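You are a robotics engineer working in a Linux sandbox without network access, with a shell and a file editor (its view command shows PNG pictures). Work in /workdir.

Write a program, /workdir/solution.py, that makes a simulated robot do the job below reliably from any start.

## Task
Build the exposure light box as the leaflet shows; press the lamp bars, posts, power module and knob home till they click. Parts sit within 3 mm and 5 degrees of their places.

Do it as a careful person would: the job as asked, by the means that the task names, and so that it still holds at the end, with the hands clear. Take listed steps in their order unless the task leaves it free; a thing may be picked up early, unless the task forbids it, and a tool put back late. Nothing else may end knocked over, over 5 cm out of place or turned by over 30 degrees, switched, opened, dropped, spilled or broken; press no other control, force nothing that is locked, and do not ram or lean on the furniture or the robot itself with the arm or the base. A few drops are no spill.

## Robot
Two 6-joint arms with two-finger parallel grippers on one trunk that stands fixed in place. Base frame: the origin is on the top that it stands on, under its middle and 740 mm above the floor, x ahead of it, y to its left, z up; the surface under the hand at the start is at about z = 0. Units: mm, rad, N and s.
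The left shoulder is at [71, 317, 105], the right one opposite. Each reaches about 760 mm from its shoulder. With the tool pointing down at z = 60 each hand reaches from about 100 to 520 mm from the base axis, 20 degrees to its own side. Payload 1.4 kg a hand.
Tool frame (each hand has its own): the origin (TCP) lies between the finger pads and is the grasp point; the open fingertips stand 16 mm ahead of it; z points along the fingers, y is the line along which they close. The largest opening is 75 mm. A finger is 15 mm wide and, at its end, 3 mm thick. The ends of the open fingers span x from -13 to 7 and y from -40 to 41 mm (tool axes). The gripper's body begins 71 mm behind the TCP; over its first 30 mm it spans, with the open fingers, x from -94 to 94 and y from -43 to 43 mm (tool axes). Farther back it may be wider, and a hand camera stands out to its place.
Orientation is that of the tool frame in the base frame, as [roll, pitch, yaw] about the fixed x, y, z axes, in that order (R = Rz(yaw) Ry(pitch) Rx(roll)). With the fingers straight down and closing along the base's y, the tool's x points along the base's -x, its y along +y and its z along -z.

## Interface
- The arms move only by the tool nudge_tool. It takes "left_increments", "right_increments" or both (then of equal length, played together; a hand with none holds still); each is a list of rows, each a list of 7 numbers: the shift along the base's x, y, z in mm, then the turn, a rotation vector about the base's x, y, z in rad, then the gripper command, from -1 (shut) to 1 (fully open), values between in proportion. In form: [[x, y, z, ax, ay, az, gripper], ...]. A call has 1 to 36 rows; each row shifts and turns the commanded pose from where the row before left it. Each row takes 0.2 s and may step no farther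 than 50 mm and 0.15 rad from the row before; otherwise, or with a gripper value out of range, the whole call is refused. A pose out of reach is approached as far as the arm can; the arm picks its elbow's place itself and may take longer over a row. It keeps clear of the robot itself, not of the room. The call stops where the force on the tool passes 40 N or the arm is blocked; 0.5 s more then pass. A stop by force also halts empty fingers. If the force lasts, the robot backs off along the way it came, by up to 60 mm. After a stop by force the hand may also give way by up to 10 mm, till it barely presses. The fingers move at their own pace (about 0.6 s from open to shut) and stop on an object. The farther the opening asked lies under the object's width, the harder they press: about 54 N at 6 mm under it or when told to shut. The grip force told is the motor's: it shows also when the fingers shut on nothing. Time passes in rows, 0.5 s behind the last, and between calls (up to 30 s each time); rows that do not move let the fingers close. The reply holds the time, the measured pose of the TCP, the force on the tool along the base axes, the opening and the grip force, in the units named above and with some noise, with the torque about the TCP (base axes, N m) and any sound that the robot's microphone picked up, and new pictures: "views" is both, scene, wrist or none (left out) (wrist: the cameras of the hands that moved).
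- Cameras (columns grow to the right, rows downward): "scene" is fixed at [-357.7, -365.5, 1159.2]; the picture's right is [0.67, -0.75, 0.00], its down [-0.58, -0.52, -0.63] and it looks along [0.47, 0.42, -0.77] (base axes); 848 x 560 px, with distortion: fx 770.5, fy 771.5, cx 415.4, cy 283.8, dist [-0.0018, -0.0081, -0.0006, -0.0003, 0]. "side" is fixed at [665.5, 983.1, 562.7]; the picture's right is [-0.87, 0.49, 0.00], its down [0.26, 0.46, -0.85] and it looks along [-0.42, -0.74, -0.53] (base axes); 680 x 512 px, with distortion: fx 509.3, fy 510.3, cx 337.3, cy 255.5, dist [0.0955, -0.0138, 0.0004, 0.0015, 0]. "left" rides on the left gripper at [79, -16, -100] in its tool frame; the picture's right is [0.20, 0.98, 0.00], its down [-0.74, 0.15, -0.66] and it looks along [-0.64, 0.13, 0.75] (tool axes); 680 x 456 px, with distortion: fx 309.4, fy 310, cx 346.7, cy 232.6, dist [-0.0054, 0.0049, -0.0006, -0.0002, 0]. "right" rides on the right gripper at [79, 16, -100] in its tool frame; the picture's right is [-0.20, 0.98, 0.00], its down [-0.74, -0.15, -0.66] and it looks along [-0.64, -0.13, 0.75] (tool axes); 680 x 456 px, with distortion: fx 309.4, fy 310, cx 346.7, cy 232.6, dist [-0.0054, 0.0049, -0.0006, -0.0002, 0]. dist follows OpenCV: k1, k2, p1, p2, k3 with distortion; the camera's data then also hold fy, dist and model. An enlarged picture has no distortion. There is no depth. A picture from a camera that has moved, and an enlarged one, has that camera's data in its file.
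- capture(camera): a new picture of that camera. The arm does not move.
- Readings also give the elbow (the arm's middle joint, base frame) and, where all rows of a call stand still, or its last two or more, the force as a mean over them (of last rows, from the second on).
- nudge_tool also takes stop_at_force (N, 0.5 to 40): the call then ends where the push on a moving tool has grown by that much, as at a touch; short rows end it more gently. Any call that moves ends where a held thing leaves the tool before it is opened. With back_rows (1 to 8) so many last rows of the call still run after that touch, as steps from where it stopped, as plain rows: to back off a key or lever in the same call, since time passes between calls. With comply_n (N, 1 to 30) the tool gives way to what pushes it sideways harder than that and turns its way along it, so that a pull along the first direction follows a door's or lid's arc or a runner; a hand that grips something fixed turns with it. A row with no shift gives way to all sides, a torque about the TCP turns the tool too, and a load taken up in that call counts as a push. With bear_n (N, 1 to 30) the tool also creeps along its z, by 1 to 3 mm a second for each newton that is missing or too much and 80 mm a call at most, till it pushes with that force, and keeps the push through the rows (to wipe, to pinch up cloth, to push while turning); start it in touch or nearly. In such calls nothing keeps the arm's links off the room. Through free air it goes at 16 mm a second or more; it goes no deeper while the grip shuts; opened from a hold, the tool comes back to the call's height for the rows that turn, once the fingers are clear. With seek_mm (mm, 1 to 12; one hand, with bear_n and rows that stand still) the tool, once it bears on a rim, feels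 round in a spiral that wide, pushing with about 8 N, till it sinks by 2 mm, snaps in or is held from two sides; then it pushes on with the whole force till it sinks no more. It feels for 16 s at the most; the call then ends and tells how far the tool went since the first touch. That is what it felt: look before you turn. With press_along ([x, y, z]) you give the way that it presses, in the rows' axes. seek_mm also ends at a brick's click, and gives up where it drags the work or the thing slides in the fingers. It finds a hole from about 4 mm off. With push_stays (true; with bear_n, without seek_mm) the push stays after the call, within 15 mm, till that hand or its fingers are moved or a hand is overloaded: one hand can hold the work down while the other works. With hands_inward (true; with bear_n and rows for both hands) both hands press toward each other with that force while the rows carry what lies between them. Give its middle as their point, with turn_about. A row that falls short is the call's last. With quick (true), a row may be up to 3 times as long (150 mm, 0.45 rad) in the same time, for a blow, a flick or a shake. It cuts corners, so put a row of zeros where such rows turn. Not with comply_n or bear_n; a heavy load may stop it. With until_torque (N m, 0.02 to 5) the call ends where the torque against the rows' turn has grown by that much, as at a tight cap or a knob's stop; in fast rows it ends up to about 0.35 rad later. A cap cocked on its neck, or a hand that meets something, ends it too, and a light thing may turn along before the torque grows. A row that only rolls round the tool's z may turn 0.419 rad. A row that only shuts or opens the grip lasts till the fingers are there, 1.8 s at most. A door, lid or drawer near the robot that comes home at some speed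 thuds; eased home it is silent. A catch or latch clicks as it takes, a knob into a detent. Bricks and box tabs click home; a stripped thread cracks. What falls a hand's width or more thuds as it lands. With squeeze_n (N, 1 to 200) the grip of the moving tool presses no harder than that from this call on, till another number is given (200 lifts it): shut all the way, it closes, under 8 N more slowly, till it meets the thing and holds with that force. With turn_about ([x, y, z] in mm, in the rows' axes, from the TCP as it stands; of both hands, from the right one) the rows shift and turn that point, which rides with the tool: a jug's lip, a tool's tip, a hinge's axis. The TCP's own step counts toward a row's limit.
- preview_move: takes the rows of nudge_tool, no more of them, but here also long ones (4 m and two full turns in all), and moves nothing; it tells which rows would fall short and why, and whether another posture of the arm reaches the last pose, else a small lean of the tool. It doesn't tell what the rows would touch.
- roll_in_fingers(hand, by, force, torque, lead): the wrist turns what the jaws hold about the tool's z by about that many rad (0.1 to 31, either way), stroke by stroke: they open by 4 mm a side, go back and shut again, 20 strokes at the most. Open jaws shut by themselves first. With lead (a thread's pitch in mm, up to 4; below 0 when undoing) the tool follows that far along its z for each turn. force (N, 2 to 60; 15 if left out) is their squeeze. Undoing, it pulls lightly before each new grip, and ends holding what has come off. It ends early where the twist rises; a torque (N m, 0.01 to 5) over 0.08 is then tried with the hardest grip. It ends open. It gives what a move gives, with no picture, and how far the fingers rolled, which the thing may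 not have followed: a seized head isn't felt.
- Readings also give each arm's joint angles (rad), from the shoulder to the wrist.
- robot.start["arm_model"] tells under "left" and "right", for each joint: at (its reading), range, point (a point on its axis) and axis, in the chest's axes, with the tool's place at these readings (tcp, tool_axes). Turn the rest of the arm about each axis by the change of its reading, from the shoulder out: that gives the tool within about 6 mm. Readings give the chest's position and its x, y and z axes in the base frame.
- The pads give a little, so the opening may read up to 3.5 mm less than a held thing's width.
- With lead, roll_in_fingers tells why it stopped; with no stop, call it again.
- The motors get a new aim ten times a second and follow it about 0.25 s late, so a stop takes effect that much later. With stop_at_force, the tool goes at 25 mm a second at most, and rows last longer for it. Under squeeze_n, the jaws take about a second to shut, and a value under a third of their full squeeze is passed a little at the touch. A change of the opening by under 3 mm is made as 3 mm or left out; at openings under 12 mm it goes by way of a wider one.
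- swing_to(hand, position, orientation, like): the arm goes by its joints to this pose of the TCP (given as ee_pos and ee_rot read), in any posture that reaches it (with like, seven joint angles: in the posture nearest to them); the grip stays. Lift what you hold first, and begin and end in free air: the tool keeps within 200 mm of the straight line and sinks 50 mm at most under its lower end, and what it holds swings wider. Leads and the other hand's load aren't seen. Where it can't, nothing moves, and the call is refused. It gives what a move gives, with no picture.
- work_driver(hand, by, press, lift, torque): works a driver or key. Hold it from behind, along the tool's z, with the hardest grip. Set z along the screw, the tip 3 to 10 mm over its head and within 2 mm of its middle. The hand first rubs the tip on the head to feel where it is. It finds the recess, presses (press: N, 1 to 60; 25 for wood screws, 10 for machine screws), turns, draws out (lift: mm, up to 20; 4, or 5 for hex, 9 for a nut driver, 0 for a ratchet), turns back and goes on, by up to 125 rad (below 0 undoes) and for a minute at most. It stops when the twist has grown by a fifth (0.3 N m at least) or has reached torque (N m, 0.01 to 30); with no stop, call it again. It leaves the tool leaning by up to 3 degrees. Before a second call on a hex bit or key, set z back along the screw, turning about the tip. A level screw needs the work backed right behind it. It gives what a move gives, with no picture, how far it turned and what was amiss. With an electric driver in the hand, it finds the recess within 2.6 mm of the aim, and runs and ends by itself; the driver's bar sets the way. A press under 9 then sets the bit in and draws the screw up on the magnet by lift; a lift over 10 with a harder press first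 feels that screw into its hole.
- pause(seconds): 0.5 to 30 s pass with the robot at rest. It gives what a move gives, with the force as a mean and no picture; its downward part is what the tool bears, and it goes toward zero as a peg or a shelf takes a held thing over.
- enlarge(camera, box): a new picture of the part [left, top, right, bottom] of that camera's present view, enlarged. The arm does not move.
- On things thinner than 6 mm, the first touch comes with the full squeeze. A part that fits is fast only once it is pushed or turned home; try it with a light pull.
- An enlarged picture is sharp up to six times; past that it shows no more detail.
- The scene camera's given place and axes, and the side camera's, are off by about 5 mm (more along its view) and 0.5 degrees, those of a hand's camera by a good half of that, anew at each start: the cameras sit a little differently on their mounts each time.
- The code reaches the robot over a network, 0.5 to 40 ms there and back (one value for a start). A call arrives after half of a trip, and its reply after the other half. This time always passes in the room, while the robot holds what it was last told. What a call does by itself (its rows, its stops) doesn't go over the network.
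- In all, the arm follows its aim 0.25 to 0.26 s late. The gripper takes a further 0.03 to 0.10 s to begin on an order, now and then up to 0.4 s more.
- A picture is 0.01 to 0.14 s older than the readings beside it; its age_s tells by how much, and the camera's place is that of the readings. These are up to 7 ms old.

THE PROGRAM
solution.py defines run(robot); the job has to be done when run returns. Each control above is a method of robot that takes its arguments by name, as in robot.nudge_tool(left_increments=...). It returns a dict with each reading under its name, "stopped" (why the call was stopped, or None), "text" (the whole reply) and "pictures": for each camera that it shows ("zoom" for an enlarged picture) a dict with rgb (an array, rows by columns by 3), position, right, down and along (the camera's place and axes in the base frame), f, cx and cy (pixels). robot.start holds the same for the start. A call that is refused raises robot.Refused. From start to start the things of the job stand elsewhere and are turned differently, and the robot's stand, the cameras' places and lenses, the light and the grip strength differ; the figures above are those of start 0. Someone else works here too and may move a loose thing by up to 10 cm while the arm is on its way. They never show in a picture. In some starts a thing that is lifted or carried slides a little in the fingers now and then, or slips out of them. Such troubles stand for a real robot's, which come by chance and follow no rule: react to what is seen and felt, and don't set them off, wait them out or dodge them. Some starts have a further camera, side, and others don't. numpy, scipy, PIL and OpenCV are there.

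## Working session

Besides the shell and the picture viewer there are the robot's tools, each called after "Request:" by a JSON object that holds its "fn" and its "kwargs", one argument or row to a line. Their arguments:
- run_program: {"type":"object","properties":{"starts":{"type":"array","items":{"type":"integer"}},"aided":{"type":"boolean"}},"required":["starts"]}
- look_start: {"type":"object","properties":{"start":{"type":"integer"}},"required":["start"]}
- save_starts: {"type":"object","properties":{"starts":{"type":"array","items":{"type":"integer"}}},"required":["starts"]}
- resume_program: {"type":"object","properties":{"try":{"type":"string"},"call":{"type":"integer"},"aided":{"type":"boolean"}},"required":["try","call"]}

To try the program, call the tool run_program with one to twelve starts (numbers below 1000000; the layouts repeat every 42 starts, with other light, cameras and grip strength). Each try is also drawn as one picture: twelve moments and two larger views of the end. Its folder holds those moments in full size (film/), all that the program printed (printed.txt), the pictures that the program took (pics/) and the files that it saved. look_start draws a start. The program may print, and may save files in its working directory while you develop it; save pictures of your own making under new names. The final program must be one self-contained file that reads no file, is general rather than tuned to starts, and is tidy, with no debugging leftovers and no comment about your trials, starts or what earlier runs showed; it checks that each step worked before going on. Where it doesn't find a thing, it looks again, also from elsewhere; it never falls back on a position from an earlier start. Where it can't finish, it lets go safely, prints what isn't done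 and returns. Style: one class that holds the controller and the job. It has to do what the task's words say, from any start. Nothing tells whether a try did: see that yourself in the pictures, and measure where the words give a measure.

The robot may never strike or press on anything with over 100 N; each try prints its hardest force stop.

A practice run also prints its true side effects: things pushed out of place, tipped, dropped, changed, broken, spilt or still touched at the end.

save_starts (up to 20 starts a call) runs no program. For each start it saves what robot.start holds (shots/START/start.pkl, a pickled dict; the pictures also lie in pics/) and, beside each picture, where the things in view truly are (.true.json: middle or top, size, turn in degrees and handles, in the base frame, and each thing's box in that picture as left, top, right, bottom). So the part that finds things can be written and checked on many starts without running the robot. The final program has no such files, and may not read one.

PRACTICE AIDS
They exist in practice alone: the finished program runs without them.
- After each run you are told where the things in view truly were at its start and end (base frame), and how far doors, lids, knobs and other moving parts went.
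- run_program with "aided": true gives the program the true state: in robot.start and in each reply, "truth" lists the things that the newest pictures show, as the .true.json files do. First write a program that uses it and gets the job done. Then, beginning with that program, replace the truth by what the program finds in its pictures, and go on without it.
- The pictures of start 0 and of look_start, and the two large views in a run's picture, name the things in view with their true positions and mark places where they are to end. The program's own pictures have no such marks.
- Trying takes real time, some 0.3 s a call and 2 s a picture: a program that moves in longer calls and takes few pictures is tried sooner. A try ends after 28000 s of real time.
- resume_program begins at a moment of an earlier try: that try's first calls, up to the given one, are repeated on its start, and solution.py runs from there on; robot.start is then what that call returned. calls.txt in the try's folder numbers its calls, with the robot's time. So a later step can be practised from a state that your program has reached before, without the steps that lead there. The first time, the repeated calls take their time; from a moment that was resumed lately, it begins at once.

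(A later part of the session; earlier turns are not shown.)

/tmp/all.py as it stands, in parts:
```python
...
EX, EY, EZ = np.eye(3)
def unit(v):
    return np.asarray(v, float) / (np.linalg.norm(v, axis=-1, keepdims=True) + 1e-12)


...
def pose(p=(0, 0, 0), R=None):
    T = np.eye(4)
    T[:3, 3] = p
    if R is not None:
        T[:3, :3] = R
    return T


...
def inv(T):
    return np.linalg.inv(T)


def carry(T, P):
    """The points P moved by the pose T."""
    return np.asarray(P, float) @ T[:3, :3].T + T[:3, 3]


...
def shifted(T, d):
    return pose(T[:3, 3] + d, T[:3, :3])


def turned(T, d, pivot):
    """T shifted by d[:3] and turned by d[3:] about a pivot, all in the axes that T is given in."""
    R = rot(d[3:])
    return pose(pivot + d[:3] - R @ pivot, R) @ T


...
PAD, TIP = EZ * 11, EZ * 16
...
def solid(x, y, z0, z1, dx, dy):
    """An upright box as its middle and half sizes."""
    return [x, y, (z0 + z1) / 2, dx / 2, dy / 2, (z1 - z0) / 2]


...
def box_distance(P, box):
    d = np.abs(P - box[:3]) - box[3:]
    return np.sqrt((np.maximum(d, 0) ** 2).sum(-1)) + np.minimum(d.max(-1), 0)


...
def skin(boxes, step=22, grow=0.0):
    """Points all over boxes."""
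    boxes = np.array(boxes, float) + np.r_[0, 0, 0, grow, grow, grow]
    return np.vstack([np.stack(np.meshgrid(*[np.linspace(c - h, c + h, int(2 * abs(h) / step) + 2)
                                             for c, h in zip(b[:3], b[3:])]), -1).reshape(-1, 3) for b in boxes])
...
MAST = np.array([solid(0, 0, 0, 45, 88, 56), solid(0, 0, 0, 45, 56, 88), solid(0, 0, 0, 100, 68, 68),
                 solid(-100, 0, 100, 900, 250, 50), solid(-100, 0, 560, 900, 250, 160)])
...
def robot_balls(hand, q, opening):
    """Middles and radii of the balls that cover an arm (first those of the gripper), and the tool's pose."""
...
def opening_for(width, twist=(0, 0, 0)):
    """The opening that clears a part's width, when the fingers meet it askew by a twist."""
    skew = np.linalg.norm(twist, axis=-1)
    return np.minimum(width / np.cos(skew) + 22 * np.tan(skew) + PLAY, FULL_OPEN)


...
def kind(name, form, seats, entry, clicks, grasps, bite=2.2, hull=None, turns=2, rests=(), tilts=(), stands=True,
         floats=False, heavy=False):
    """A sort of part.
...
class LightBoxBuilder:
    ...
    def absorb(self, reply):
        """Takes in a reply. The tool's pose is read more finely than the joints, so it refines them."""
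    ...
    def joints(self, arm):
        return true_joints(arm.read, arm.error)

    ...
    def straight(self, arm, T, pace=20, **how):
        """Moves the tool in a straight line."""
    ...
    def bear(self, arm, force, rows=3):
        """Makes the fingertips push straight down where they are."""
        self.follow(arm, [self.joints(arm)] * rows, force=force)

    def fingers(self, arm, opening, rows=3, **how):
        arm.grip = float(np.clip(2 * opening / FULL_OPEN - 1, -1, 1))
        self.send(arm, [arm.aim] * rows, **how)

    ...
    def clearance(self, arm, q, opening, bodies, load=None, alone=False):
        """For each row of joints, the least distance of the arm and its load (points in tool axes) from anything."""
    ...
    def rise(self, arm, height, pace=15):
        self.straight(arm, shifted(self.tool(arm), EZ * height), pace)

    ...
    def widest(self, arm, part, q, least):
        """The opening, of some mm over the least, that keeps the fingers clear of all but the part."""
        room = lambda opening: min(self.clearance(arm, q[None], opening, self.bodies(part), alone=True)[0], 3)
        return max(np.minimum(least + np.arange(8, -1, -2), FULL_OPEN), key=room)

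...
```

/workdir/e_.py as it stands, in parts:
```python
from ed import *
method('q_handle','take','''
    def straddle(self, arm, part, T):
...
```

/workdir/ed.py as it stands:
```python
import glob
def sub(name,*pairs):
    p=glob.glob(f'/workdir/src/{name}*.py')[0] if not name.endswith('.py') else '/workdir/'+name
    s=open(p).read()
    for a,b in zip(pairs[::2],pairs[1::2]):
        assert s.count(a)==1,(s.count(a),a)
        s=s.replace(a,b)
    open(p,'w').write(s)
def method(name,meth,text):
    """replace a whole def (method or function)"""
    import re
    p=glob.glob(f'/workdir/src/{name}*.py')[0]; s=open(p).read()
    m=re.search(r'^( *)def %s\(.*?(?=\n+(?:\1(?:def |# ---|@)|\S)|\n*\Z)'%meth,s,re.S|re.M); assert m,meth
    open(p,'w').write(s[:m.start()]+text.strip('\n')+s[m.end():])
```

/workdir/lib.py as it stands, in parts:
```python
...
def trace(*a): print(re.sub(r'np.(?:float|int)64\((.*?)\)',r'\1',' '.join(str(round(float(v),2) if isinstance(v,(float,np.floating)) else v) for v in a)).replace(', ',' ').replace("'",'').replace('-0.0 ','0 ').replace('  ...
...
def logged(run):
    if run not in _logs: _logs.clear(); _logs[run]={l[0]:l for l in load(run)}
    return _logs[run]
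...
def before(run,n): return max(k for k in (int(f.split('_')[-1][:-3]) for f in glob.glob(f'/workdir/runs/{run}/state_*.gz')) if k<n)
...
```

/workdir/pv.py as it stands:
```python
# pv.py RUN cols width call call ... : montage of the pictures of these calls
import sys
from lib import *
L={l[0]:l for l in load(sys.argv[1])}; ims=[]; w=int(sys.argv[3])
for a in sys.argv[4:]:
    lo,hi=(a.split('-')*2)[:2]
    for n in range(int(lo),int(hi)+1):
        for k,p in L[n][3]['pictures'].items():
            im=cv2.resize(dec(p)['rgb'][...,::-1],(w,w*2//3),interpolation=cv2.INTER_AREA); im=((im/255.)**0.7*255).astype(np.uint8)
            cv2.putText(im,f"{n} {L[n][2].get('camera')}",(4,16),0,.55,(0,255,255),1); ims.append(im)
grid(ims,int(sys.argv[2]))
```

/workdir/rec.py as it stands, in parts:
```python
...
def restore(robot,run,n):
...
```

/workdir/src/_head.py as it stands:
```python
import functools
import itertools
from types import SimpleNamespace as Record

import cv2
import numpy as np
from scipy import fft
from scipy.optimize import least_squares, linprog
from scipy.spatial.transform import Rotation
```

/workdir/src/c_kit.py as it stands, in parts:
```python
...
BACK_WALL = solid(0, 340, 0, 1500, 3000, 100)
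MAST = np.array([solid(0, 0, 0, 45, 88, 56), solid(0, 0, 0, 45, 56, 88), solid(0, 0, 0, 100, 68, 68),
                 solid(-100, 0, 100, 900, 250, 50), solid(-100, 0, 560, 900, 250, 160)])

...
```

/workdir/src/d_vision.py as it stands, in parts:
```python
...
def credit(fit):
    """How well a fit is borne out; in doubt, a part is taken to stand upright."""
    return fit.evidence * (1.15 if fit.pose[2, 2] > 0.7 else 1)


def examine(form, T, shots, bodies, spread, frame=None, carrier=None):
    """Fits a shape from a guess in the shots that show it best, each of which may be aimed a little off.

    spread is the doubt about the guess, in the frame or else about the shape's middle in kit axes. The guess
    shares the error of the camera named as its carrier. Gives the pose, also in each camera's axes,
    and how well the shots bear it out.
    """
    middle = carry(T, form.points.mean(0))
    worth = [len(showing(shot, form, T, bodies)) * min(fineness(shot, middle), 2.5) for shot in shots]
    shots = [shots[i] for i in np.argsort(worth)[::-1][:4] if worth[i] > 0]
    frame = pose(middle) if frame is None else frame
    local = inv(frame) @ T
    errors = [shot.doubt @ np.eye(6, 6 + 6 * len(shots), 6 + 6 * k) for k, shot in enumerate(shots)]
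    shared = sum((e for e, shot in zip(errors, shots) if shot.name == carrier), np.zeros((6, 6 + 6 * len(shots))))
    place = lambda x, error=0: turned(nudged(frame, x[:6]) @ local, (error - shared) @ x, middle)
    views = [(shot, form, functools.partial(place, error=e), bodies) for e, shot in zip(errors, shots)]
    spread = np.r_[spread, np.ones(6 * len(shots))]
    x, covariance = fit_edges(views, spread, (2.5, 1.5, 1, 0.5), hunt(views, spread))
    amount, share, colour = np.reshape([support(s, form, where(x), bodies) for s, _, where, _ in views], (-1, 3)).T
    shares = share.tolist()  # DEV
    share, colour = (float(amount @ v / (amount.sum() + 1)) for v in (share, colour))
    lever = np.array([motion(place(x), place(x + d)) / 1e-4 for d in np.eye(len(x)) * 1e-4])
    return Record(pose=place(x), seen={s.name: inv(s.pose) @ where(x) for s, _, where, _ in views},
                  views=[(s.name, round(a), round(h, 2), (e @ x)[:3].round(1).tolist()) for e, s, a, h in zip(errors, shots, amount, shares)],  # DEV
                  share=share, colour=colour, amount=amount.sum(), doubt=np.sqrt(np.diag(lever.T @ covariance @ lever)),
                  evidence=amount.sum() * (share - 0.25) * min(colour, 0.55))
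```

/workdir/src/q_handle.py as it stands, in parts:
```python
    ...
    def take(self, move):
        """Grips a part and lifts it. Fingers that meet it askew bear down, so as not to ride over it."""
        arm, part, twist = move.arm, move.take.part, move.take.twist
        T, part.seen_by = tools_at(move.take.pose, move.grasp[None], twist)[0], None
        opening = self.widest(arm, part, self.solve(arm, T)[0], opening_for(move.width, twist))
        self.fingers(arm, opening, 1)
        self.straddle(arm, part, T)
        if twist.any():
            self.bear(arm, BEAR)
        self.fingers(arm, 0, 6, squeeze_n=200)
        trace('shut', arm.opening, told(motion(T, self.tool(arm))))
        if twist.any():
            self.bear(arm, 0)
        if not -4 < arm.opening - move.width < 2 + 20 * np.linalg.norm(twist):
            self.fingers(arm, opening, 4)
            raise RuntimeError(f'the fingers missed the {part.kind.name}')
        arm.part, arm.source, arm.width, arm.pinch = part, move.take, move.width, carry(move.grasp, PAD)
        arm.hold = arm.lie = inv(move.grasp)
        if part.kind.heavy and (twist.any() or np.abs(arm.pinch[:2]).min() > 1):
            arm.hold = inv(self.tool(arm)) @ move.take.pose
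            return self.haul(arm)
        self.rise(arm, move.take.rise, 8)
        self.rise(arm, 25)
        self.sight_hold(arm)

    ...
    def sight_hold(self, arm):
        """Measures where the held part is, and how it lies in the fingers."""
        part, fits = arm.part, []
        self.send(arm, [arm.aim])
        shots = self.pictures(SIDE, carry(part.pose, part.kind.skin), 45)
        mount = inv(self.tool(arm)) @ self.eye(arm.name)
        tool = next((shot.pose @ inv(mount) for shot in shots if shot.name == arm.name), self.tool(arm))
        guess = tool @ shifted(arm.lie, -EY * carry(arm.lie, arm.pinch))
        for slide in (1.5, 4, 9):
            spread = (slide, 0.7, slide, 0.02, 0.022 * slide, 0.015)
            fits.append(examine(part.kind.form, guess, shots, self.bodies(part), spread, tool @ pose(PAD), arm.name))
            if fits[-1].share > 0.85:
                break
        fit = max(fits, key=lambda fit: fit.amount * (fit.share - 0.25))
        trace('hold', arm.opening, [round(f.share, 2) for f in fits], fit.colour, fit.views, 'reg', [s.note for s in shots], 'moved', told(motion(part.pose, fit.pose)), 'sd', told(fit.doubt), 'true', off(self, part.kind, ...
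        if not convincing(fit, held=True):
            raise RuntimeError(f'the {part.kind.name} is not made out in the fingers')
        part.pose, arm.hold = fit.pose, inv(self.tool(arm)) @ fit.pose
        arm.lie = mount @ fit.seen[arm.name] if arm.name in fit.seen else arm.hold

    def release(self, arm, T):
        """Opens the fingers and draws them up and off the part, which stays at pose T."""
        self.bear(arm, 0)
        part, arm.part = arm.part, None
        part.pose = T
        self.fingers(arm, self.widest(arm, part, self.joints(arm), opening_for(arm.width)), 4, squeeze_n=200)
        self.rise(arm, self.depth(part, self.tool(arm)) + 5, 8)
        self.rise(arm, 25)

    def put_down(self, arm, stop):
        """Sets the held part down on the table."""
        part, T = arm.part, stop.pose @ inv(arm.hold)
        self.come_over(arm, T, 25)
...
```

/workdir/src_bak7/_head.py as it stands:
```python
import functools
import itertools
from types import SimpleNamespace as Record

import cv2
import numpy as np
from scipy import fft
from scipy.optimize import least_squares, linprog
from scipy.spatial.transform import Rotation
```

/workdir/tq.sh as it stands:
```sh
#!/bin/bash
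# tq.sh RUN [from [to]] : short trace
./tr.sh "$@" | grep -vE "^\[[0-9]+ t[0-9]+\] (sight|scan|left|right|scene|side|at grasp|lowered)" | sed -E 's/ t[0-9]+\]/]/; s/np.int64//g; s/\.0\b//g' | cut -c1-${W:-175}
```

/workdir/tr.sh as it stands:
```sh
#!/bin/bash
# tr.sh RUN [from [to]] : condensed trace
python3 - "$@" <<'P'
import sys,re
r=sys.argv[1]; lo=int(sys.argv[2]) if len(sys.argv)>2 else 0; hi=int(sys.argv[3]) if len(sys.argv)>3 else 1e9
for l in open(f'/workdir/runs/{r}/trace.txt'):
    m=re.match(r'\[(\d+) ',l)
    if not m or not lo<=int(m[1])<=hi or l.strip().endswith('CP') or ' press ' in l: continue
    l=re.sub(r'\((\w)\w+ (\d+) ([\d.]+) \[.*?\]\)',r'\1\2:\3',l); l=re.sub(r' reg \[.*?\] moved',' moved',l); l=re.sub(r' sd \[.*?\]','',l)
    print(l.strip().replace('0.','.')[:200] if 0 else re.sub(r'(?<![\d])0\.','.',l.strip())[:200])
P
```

```bash
cd /workdir && cat t14.py | head -40; cat > t52.py <<'E'
from lib import *
run='025_start70'; L=logged(run)
for n in (345,355,385,395):
    b=restore(None,run,before(run,n)); b.absorb(L[n][3]); arm=b.arms['left']; P,r,T=robot_balls('left',arm.read,arm.opening)
    d=np.min([box_distance(P,m)-r for m in MAST],0); i=np.argsort(d)[:3]
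    rows=np.array(L[n][2]['left_increments'])
    trace(n,len(rows),T[:3,3],T[:3,0],T[:3,2],arm.read,[(k,round(d[k]),P[k].round().tolist(),r[k]) for k in i],b.clearance(arm,b.joints(arm)[None],arm.opening,[(b.stand,MAST)]),rows[0])
    print(L[n][3]['text'][:300])
E
python3 t52.py
```

```text
from lib import *
import re
o=pickle.load(open('runs/009_start0/prev.pkl','rb'))
def nm(i):
    if i>=len(HAND): return 'A%d'%(i-len(HAND))
    x,y,z,r,s=HAND[i]; return 'fin' if s else 'pl' if z==-76 else 'cam' if x>0 else 'cyl'
res={}; B=[]
for ql,Q,t in o:
    m=re.search(r"\(row (\d+): the arm would meet the (\w+).*?short by ([\d.]+) mm",t)
    Pl,r,_=robot_balls('left',ql,75)
    if not m: continue
    k=int(m[1]); T=tool_pose('right',Q[k-1:k+1]); f=np.clip(float(m[3])/np.linalg.norm(T[1,:3,3]-T[0,:3,3]),0,1); q=Q[k]+(Q[k-1]-Q[k])*f
    P,r,T=robot_balls('right',q,75); n=len(HAND)
    if m[2]=='other':
        D=np.linalg.norm(P[:,None]-Pl,axis=2)-r[:,None]-r; i,j=np.unravel_index(D.argmin(),D.shape); res.setdefault(('o',nm(i),nm(j)),[]).append(round(D.min()))
    else:
        D=np.linalg.norm(P[:n,None]-P[n:n+7],axis=2)-r[:n,None]-r[n:n+7]; i,j=np.unravel_index(D.argmin(),D.shape)
        M=np.array([box_distance(P,b)-r for b in MAST]); a,c=np.unravel_index(M.argmin(),M.shape)
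        if D.min()<M.min(): res.setdefault(('s',nm(i),nm(j+n)),[]).append(round(D.min()))
        else: res.setdefault(('m',nm(c),int(a)),[]).append(round(M.min()))
for k in sorted(res,key=str): print(k,sorted(res[k]))
345 5 [68.9 26.8 64.8] [-0.53  0.85 -0.01] [ 0.   -0.02 -1.  ] [-1.47  0.17  0.31  1.08 -0.   -0.45] [(63 5 [44.0 7.0 141.0] 14.0) (44 7 [49.0 12.0 105.0] 9.208333333333334) (4 8 [52.0 22.0 50.0] 1.6640625)] [17.22] [-7.58 -1.69 -2.47 -0.    0.02  0.01 -0.17]
t: 548.1
left_ee_pos: [68.9, 26.8, 64.8]
left_ee_rot: [-3.135, 0.014, 2.124]
left_ft_force: [0.3, -0.1, 0.3]
left_ft_torque: [0.0, 0.01, -0.01]
left_opening: 31.0
left_finger_force: 0.0
left_joint angles: [1.468, 0.166, 0.0, 1.885, 1.077, 1.569, 0.45]
left_elbow: [66.1, 237.0, 365.1]
left hand out o
355 5 [68.38 26.19 65.71] [-0.53  0.85 -0.01] [ 0.   -0.01 -1.  ] [-1.47  0.17  0.3   1.09  0.   -0.46] [(63 5 [44.0 6.0 142.0] 14.0) (44 7 [49.0 11.0 106.0] 9.208333333333334) (4 8 [51.0 21.0 51.0] 1.6640625)] [16.71] [-8.83 -0.33 -4.27 -0.    0.02  0.   -0.17]
t: 565.5
left_ee_pos: [68.4, 26.2, 65.7]
left_ee_rot: [-3.138, 0.01, 2.129]
left_ft_force: [0.8, 0.4, 0.4]
left_ft_torque: [-0.05, -0.01, 0.0]
left_opening: 31.0
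left_finger_force: 0.1
left_joint angles: [1.471, 0.171, 0.0, 1.874, 1.086, 1.573, 0.459]
left_elbow: [66.0, 235.0, 365.0]
left hand out o
385 5 [54.09 50.91 65.8 ] [-0.51  0.84  0.17] [-0.12  0.13 -0.98] [-1.46  0.22  0.29  1.21 -0.1  -0.42] [(44 -2 [39.0 30.0 105.0] 9.208333333333334) (36 -2 [38.0 36.0 92.0] 6.442307692307692) (63 -1 [38.0 20.0 141.0] 14.0)] [8.06] [-7.63 -0.9  -4.25 -0.    0.02  0.01 -0.17]
t: 622.9
left_ee_pos: [54.1, 50.9, 65.8]
left_ee_rot: [-3.112, -0.176, 2.113]
left_ft_force: [-1.0, 0.4, -1.0]
left_ft_torque: [0.0, -0.01, -0.01]
left_opening: 31.0
left_finger_force: 0.1
left_joint angles: [1.456, 0.223, 0.0, 1.859, 1.208, 1.471, 0.424]
left_elbow: [69.0, 222.0, 362.0]
left hand o
395 5 [53.91 49.5  66.41] [-0.52  0.84  0.15] [-0.08  0.13 -0.99] [-1.47  0.22  0.28  1.21 -0.07 -0.45] [(63 -3 [36.0 19.0 141.0] 14.0) (36 -3 [37.0 35.0 92.0] 6.442307692307692) (44 -3 [38.0 29.0 106.0] 9.208333333333334)] [6.66] [-8.65 -1.3  -4.99  0.    0.02  0.01 -0.17]
t: 647.2
left_ee_pos: [53.9, 49.5, 66.4]
left_ee_rot: [-3.138, -0.155, 2.124]
left_ft_force: [0.3, -0.9, 0.8]
left_ft_torque: [0.06, -0.02, 0.04]
left_opening: 31.0
left_finger_force: 0.0
left_joint angles: [1.471, 0.218, 0.0, 1.855, 1.206, 1.499, 0.449]
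left_elbow: [68.0, 223.0, 363.1]
left hand ou
```

```bash
cd /workdir && ./tq.sh 025_start59 782 830 | cut -c1-120; python3 pv.py 025_start59 2 800 809-812
```

```text
[784] inspect short wall [154] .98 .99 [s204:.97 l180:.98] moved [.1 -.1 .3 0 0 ] true ([-.8 -.5 .5] .3 0)
[784] plan short wall 1.09 [(left [-291 -213 12] 30 17 [0 0 0]) (left [-105 0 93] 30 32.7 )]
[795] shut 3 [1.2 -1.6 -.7 -.1 0 ]
[801] hold 3 [.87] .99 [r155:.71 s149:.98 l112:.96] moved [-1.1 -.2 -.3 .1 .1 -.1] true ([-.6 -.2 .1] .1 1)
[801] plan short wall .35 [(left [-105 0 93] 30 32.5 )]
[808] hold 3 [.74 .74 .74] .93 [s222:.72 l112:.94 r178:.61 s44:.9] moved [-.7 -1 1.2 .2 .2 .4] true ([.3 -.4 -.2] .1 0)
[815] hold 3 [.75 .75 .75] .9 [s221:.75 l118:.93 r181:.61 s51:.82] moved [1.9 1.2 -.8 .1 -.1 -.1] true ([.1 0 -.1] .2 0)
[822] hold 3 [.74 .74 .74] .9 [s221:.73 l120:.94 r180:.6 s50:.89] moved [-.1 -.3 .1 0 0 -] true ([.8 0 -.1] .5 1)
[824] land 0 [.2 -.1 -6.5 -.1 0 ] 6.33 [.9 .9 .7]
[829] hold 3 [.75 .75 .75] .87 [s211:.72 l120:.96 r174:.64 s43:.86] moved [-.3 -.1 .1 -.1 0 -.1] true ([.4 -.5 .1] .2 0)
[829]   seen [0 -.2 -6.4 -.2 0 -.1] 6.19
```

View /workdir/m1.png

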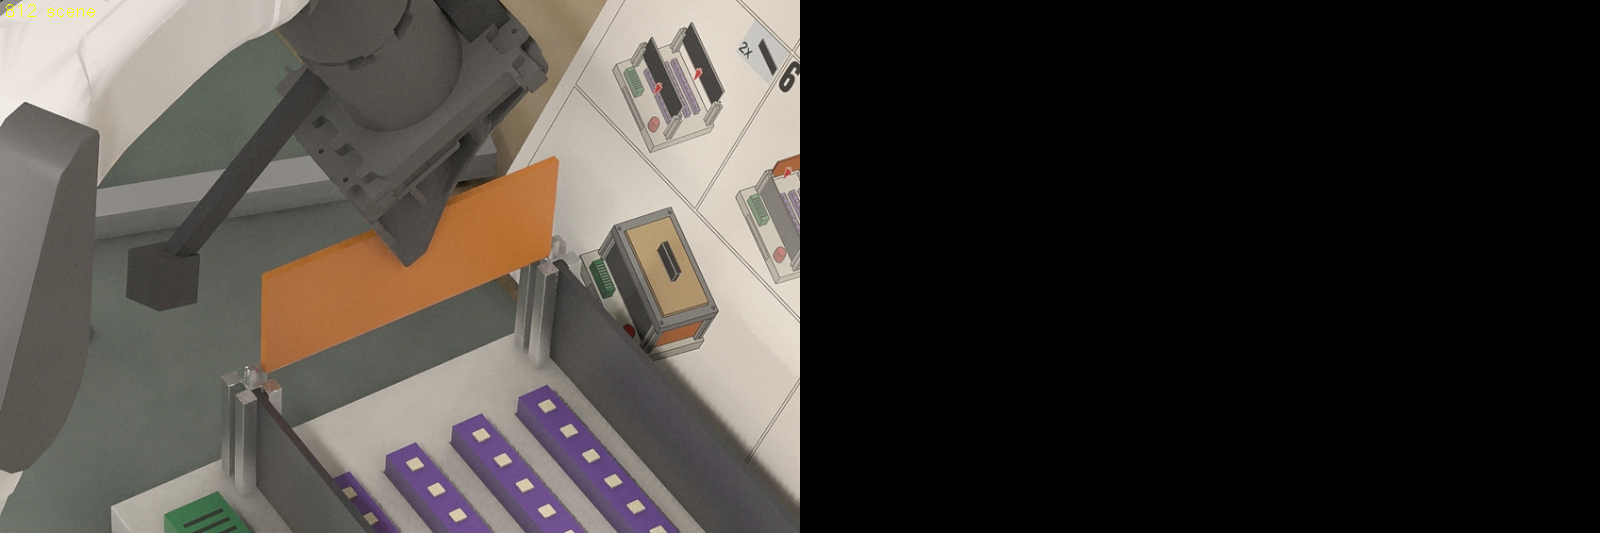

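```bash
cd /workdir
python3 - <<'E'
from ed import *
# retreat along the fingers
method('q_handle','depth','''
    def depth(self, part, T, out=EZ):
        """How far the fingertips of a tool at T have to go out of the way to be clear of a part."""
        return ((carry(part.pose, part.kind.skin) - carry(T, PAD)) @ out).max() + 7
''')
method('q_handle','release','''
    def release(self, arm, T):
        """Opens the fingers and draws them up along their faces, off the part, which stays at pose T."""
        self.bear(arm, 0)
        part, arm.part = arm.part, None
        part.pose = T
        self.fingers(arm, self.widest(arm, part, self.joints(arm), opening_for(arm.width)), 4, squeeze_n=200)
        tool = self.tool(arm)
        out = unit(EZ - tool[:3, 1] * tool[2, 1])
        self.straight(arm, shifted(tool, out * (self.depth(part, tool, out) + 5)), 8)
        self.rise(arm, 25)
''')
sub('q_handle',
"""        guess = tool @ shifted(arm.lie, -EY * carry(arm.lie, arm.pinch))
        for slide in (1.5, 4, 9):
            spread = (slide, 0.7, slide, 0.02, 0.022 * slide, 0.015)
""","""        grasp = arm.lie @ arm.grasp @ pose(PAD)
        guess = tool @ turned(arm.lie, np.r_[-EY * grasp[:3, 3], np.cross(grasp[:3, 1], EY)], grasp[:3, 3])
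        askew = min(0.00025 * np.ptp(part.kind.skin[:, 1:], axis=0).max(), 0.02)
        for slide in (1.5, 4, 9):
            spread = (slide, 0.7, slide, askew, 0.022 * slide, min(2 * askew, 0.015))
""",
"""        arm.part, arm.source, arm.width, arm.pinch = part, move.take, move.width, carry(move.grasp, PAD)
        arm.hold = arm.lie = inv(move.grasp)
        if part.kind.heavy and (twist.any() or np.abs(arm.pinch[:2]).min() > 1):
""","""        arm.part, arm.source, arm.width, arm.grasp, arm.failures = part, move.take, move.width, move.grasp, 0
        arm.hold = arm.lie = inv(move.grasp)
        if part.kind.heavy and (twist.any() or np.abs(carry(move.grasp, PAD)[:2]).min() > 1):
""")
sub('d_vision',"""    return fit.evidence * (1.15 if fit.pose[2, 2] > 0.7 else 1)""","""    return fit.evidence * (1 + 0.15 * fit.pose[2, 2])""",
"evidence=amount.sum() * (share - 0.25)","evidence=amount.sum() * (share - 0.5)")
sub('c_kit',"""MAST = np.array([solid(0, 0, 0, 45, 88, 56), solid(0, 0, 0, 45, 56, 88), solid(0, 0, 0, 100, 68, 68),
                 solid(-100, 0, 100, 900, 250, 50), solid(-100, 0, 560, 900, 250, 160)])""",
"""MAST = np.array([solid(0, 0, 0, 50, 106, 66), solid(0, 0, 0, 50, 72, 100), solid(0, 0, 0, 110, 90, 84),
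                 solid(-100, 0, 100, 900, 276, 68), solid(-100, 0, 560, 900, 270, 170)])""")
E
grep -n "pinch" src/* rec.py; for r in 53 59 64; do ./tq.sh 025_start$r | grep -A8 "plan glass top" | grep hold | tail -5; done
```

```text
src/c_kit.py:175:    """Ways to pinch a box of a part across one axis, with the pads' ends at the given spots."""
rec.py:66:        if a.part and not hasattr(a,'lie'): a.lie=a.hold; a.pinch=carry(inv(a.hold),PAD)*(1,0,1)
[1002] hold 18.4 [.9] .84 [s413:.96 s394:.97 l181:.77 r264:.81] moved [1.3 1.3 -3.8 .3 .5 .4] true ([.1 -.1 .7] -.2 3)
[1009] hold 18.4 [.85] .9 [s436:.9 s394:.88 r460:.87 l182:.61] moved [-2.5 -3.1 .7 -.7 .6 .1] true ([-.4 -.5 .7] .4 3)
[1016] hold 18.4 [.86] .9 [s390:.86 s420:.91 r480:.89 l180:.66] moved [1.8 1.1 .1 0 .1 -.2] true ([ -.8 .2] -.5 0)
[1023] hold 18.4 [.87] .9 [s390:.9 s419:.91 r476:.9 l185:.62] moved [.2 0 -.2 -.1 -.1 -.1] true ([.1 -.6 .9] -.5 0)
[1030] hold 18.4 [.88] .91 [s392:.89 s415:.91 r485:.9 l183:.78] moved [-.4 -.1 .4 0  ] true ([.1 -1 1] -.1 0)
[924] hold 18.6 [.84 .91] .88 [s416:.96 r363:.89 l190:.84] moved [2.5 0 -3.4 -.3 .2 -] true ([.6 .3 .4] -.2 6)
[931] hold 18.4 [.85] .87 [s315:.94 r241:.93 s218:.95 l197:.51] moved [-4.3 .5 -10.6 -.1 3.8 .5] true ([.4 -.1 -] .2 6)
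[938] hold 18.4 [.83 .87] .96 [s283:.92 r251:.94 s210:.95 l199:.65] moved [1.6 .7 .4 0 0 -.2] true ([.2 -.7 .5] .2 0)
[945] hold 18.4 [.92] .96 [s286:.95 r236:.92 s207:.95 l197:.85] moved [-.1 -.2 -.4 .1 0 -] true ([0 .1 .3] -.4 0)
[952] hold 18.4 [.91] .94 [s283:.95 r231:.93 s198:.93 l196:.82] moved [0 .2 .2 0 0 ] true ([.4 -.3 ] .4 0)
[897] hold 18.5 [.9] .85 [s412:.9 s338:.93 l175:.9 r67:.82] moved [1.9 0 -3.5 -.4 .3 ] true ([-.1 -.1 .3] -.5 5)
[904] hold 18.5 [.9] .93 [s441:.94 s387:.91 l179:.83 r268:.89] moved [-1.6 -1.2 .2 -.3 0 .1] true ([-.3 -.9 .7] -.3 1)
[911] hold 18.5 [.93] .93 [s441:.95 s384:.95 l182:.87 r281:.92] moved [1.8 .2 -.3 -.1 0 -.3] true ([-.1 -.8 .7] -.3 0)
[918] hold 18.5 [.92] .94 [s440:.94 s384:.93 r287:.9 l182:.85] moved [-.9 -.1 -.1 0 0 .1] true ([.1 -.7 .8] -.3 0)
[925] hold 18.5 [.93] .94 [s440:.96 s388:.93 r292:.92 l182:.85] moved [-.5 -.4 -.2 -.1 0 -] true ([.5 -.7 .6] -.2 0)
```

```bash
cd /workdir && python3 - <<'E'
from ed import *
sub('q_handle',"""        guess = tool @ turned(arm.lie, np.r_[-EY * grasp[:3, 3], np.cross(grasp[:3, 1], EY)], grasp[:3, 3])
""","""        square = np.r_[-EY * grasp[:3, 3], np.cross(grasp[:3, 1], EY) * (not part.kind.heavy)]
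        guess = tool @ turned(arm.lie, square, grasp[:3, 3])
""")
E
python3 t14.py | grep "'o'" | cut -c1-150
```

```text
('o', 'A10', 'A7') [0, 6, 11]
('o', 'A11', 'fin') [-9]
('o', 'A12', 'A11') [-10, -2]
('o', 'A12', 'A12') [-18, -12, -10, -7, -2]
('o', 'A12', 'A3') [10]
('o', 'A12', 'A4') [-5]
('o', 'A12', 'A7') [-18, -7, -7, -5]
('o', 'A12', 'cam') [-6]
('o', 'A12', 'cyl') [-4]
('o', 'A12', 'fin') [3]
('o', 'cam', 'A1') [-13, -3]
('o', 'cam', 'A12') [-6]
('o', 'cam', 'A2') [-15]
('o', 'cam', 'A6') [-1]
('o', 'cam', 'A7') [-31, -12, -11, -9]
('o', 'cam', 'cyl') [-2]
('o', 'cam', 'fin') [-19]
('o', 'cam', 'pl') [-12]
('o', 'cyl', 'A12') [-5, -5, -4, -3, -3, 0]
('o', 'cyl', 'A7') [-1, 3, 5]
('o', 'cyl', 'fin') [4]
('o', 'fin', 'A1') [-3, -2]
('o', 'fin', 'A10') [13]
('o', 'fin', 'A11') [-7, 7]
('o', 'fin', 'A12') [-11, -11, -9, -8, -7, -7, -6, -6, -5, -5, -5, -3, -3, -2, -2, -2, -1, -1, -1, 0, 1, 1, 1, 1, 2, 3, 4, 5, 7, 11]
('o', 'fin', 'A3') [-1, 4]
('o', 'fin', 'A4') [0]
('o', 'fin', 'A5') [5]
('o', 'fin', 'A6') [7]
('o', 'fin', 'A7') [-34, -29, -21, -19, -19, -18, -15, -15, -11, -6, -5, -5, -2, 1, 6]
('o', 'fin', 'A8') [-4]
('o', 'fin', 'A9') [0, 7]
('o', 'fin', 'cam') [-19, -19, -19, -15, -13, -11]
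('o', 'fin', 'cyl') [-28, -26]
('o', 'fin', 'fin') [-12, -11, -2]
('o', 'fin', 'pl') [-24, -16, -15, -13, -8]
('o', 'pl', 'A7') [-11]
('o', 'pl', 'fin') [-16, -15, -15, -14]
('o', 'pl', 'pl') [-25, -21, -16]
```

```bash
cd /workdir && ls && wc -l src/*
```

```text
D.pkl
D_019_start3.pkl
D_019_start5.pkl
S.pkl
__pycache__
cal.pkl
colours.pkl
e1.py
e10.py
e11.py
e2.py
e3.py
e4.py
e5.py
e6.py
e7.py
e8.py
e9.py
e_.py
ed.py
final.py
lib.py
m1.png
m2.png
mk.sh
mock.py
mont.py
o2.txt
obs0.pkl
pics
pv.py
rec.py
resume.txt
runs
shots
solution.py
src
src_bak7
src_patch.py
start0
t1.py
t10.py
t11.py
t12.py
t13.py
t14.py
t15.py
t16.py
t17.py
t18.py
t19.py
t2.py
t20.py
t21.py
t22.py
t23.py
t24.py
t25.py
t26.py
t27.py
t28.py
t29.py
t3.py
t30.py
t31.py
t32.py
t33.py
t34.py
t35.py
t36.py
t37.py
t38.py
t39.py
t4.py
t40.py
t41.py
t42.py
t43.py
t44.py
t45.py
t46.py
t47.py
t48.py
t49.py
t5.py
t50.py
t51.py
t52.py
t6.py
t7.py
t8.py
t9.py
tq.sh
tr.sh
# Notes (keep up to date)
Leaflet order: 4 lamp bars; knob+power module; 4 posts; 2 long (black) walls; 2 short (orange) walls; glass top; lid.
shots/0..29 = saved starts (layouts 30..41 not yet seen).  mont.py: python3 mont.py out.png cols width files...
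    10 src/_head.py
   219 src/a_geom.py
    99 src/b_shapes.py
   295 src/c_kit.py
   231 src/d_vision.py
    85 src/e_search.py
   190 src/m_class.py
   259 src/n_look.py
    67 src/o_find.py
   115 src/p_plan.py
   191 src/q_handle.py
   136 src/r_fit.py
    77 src/s_job.py
  1974 total
```

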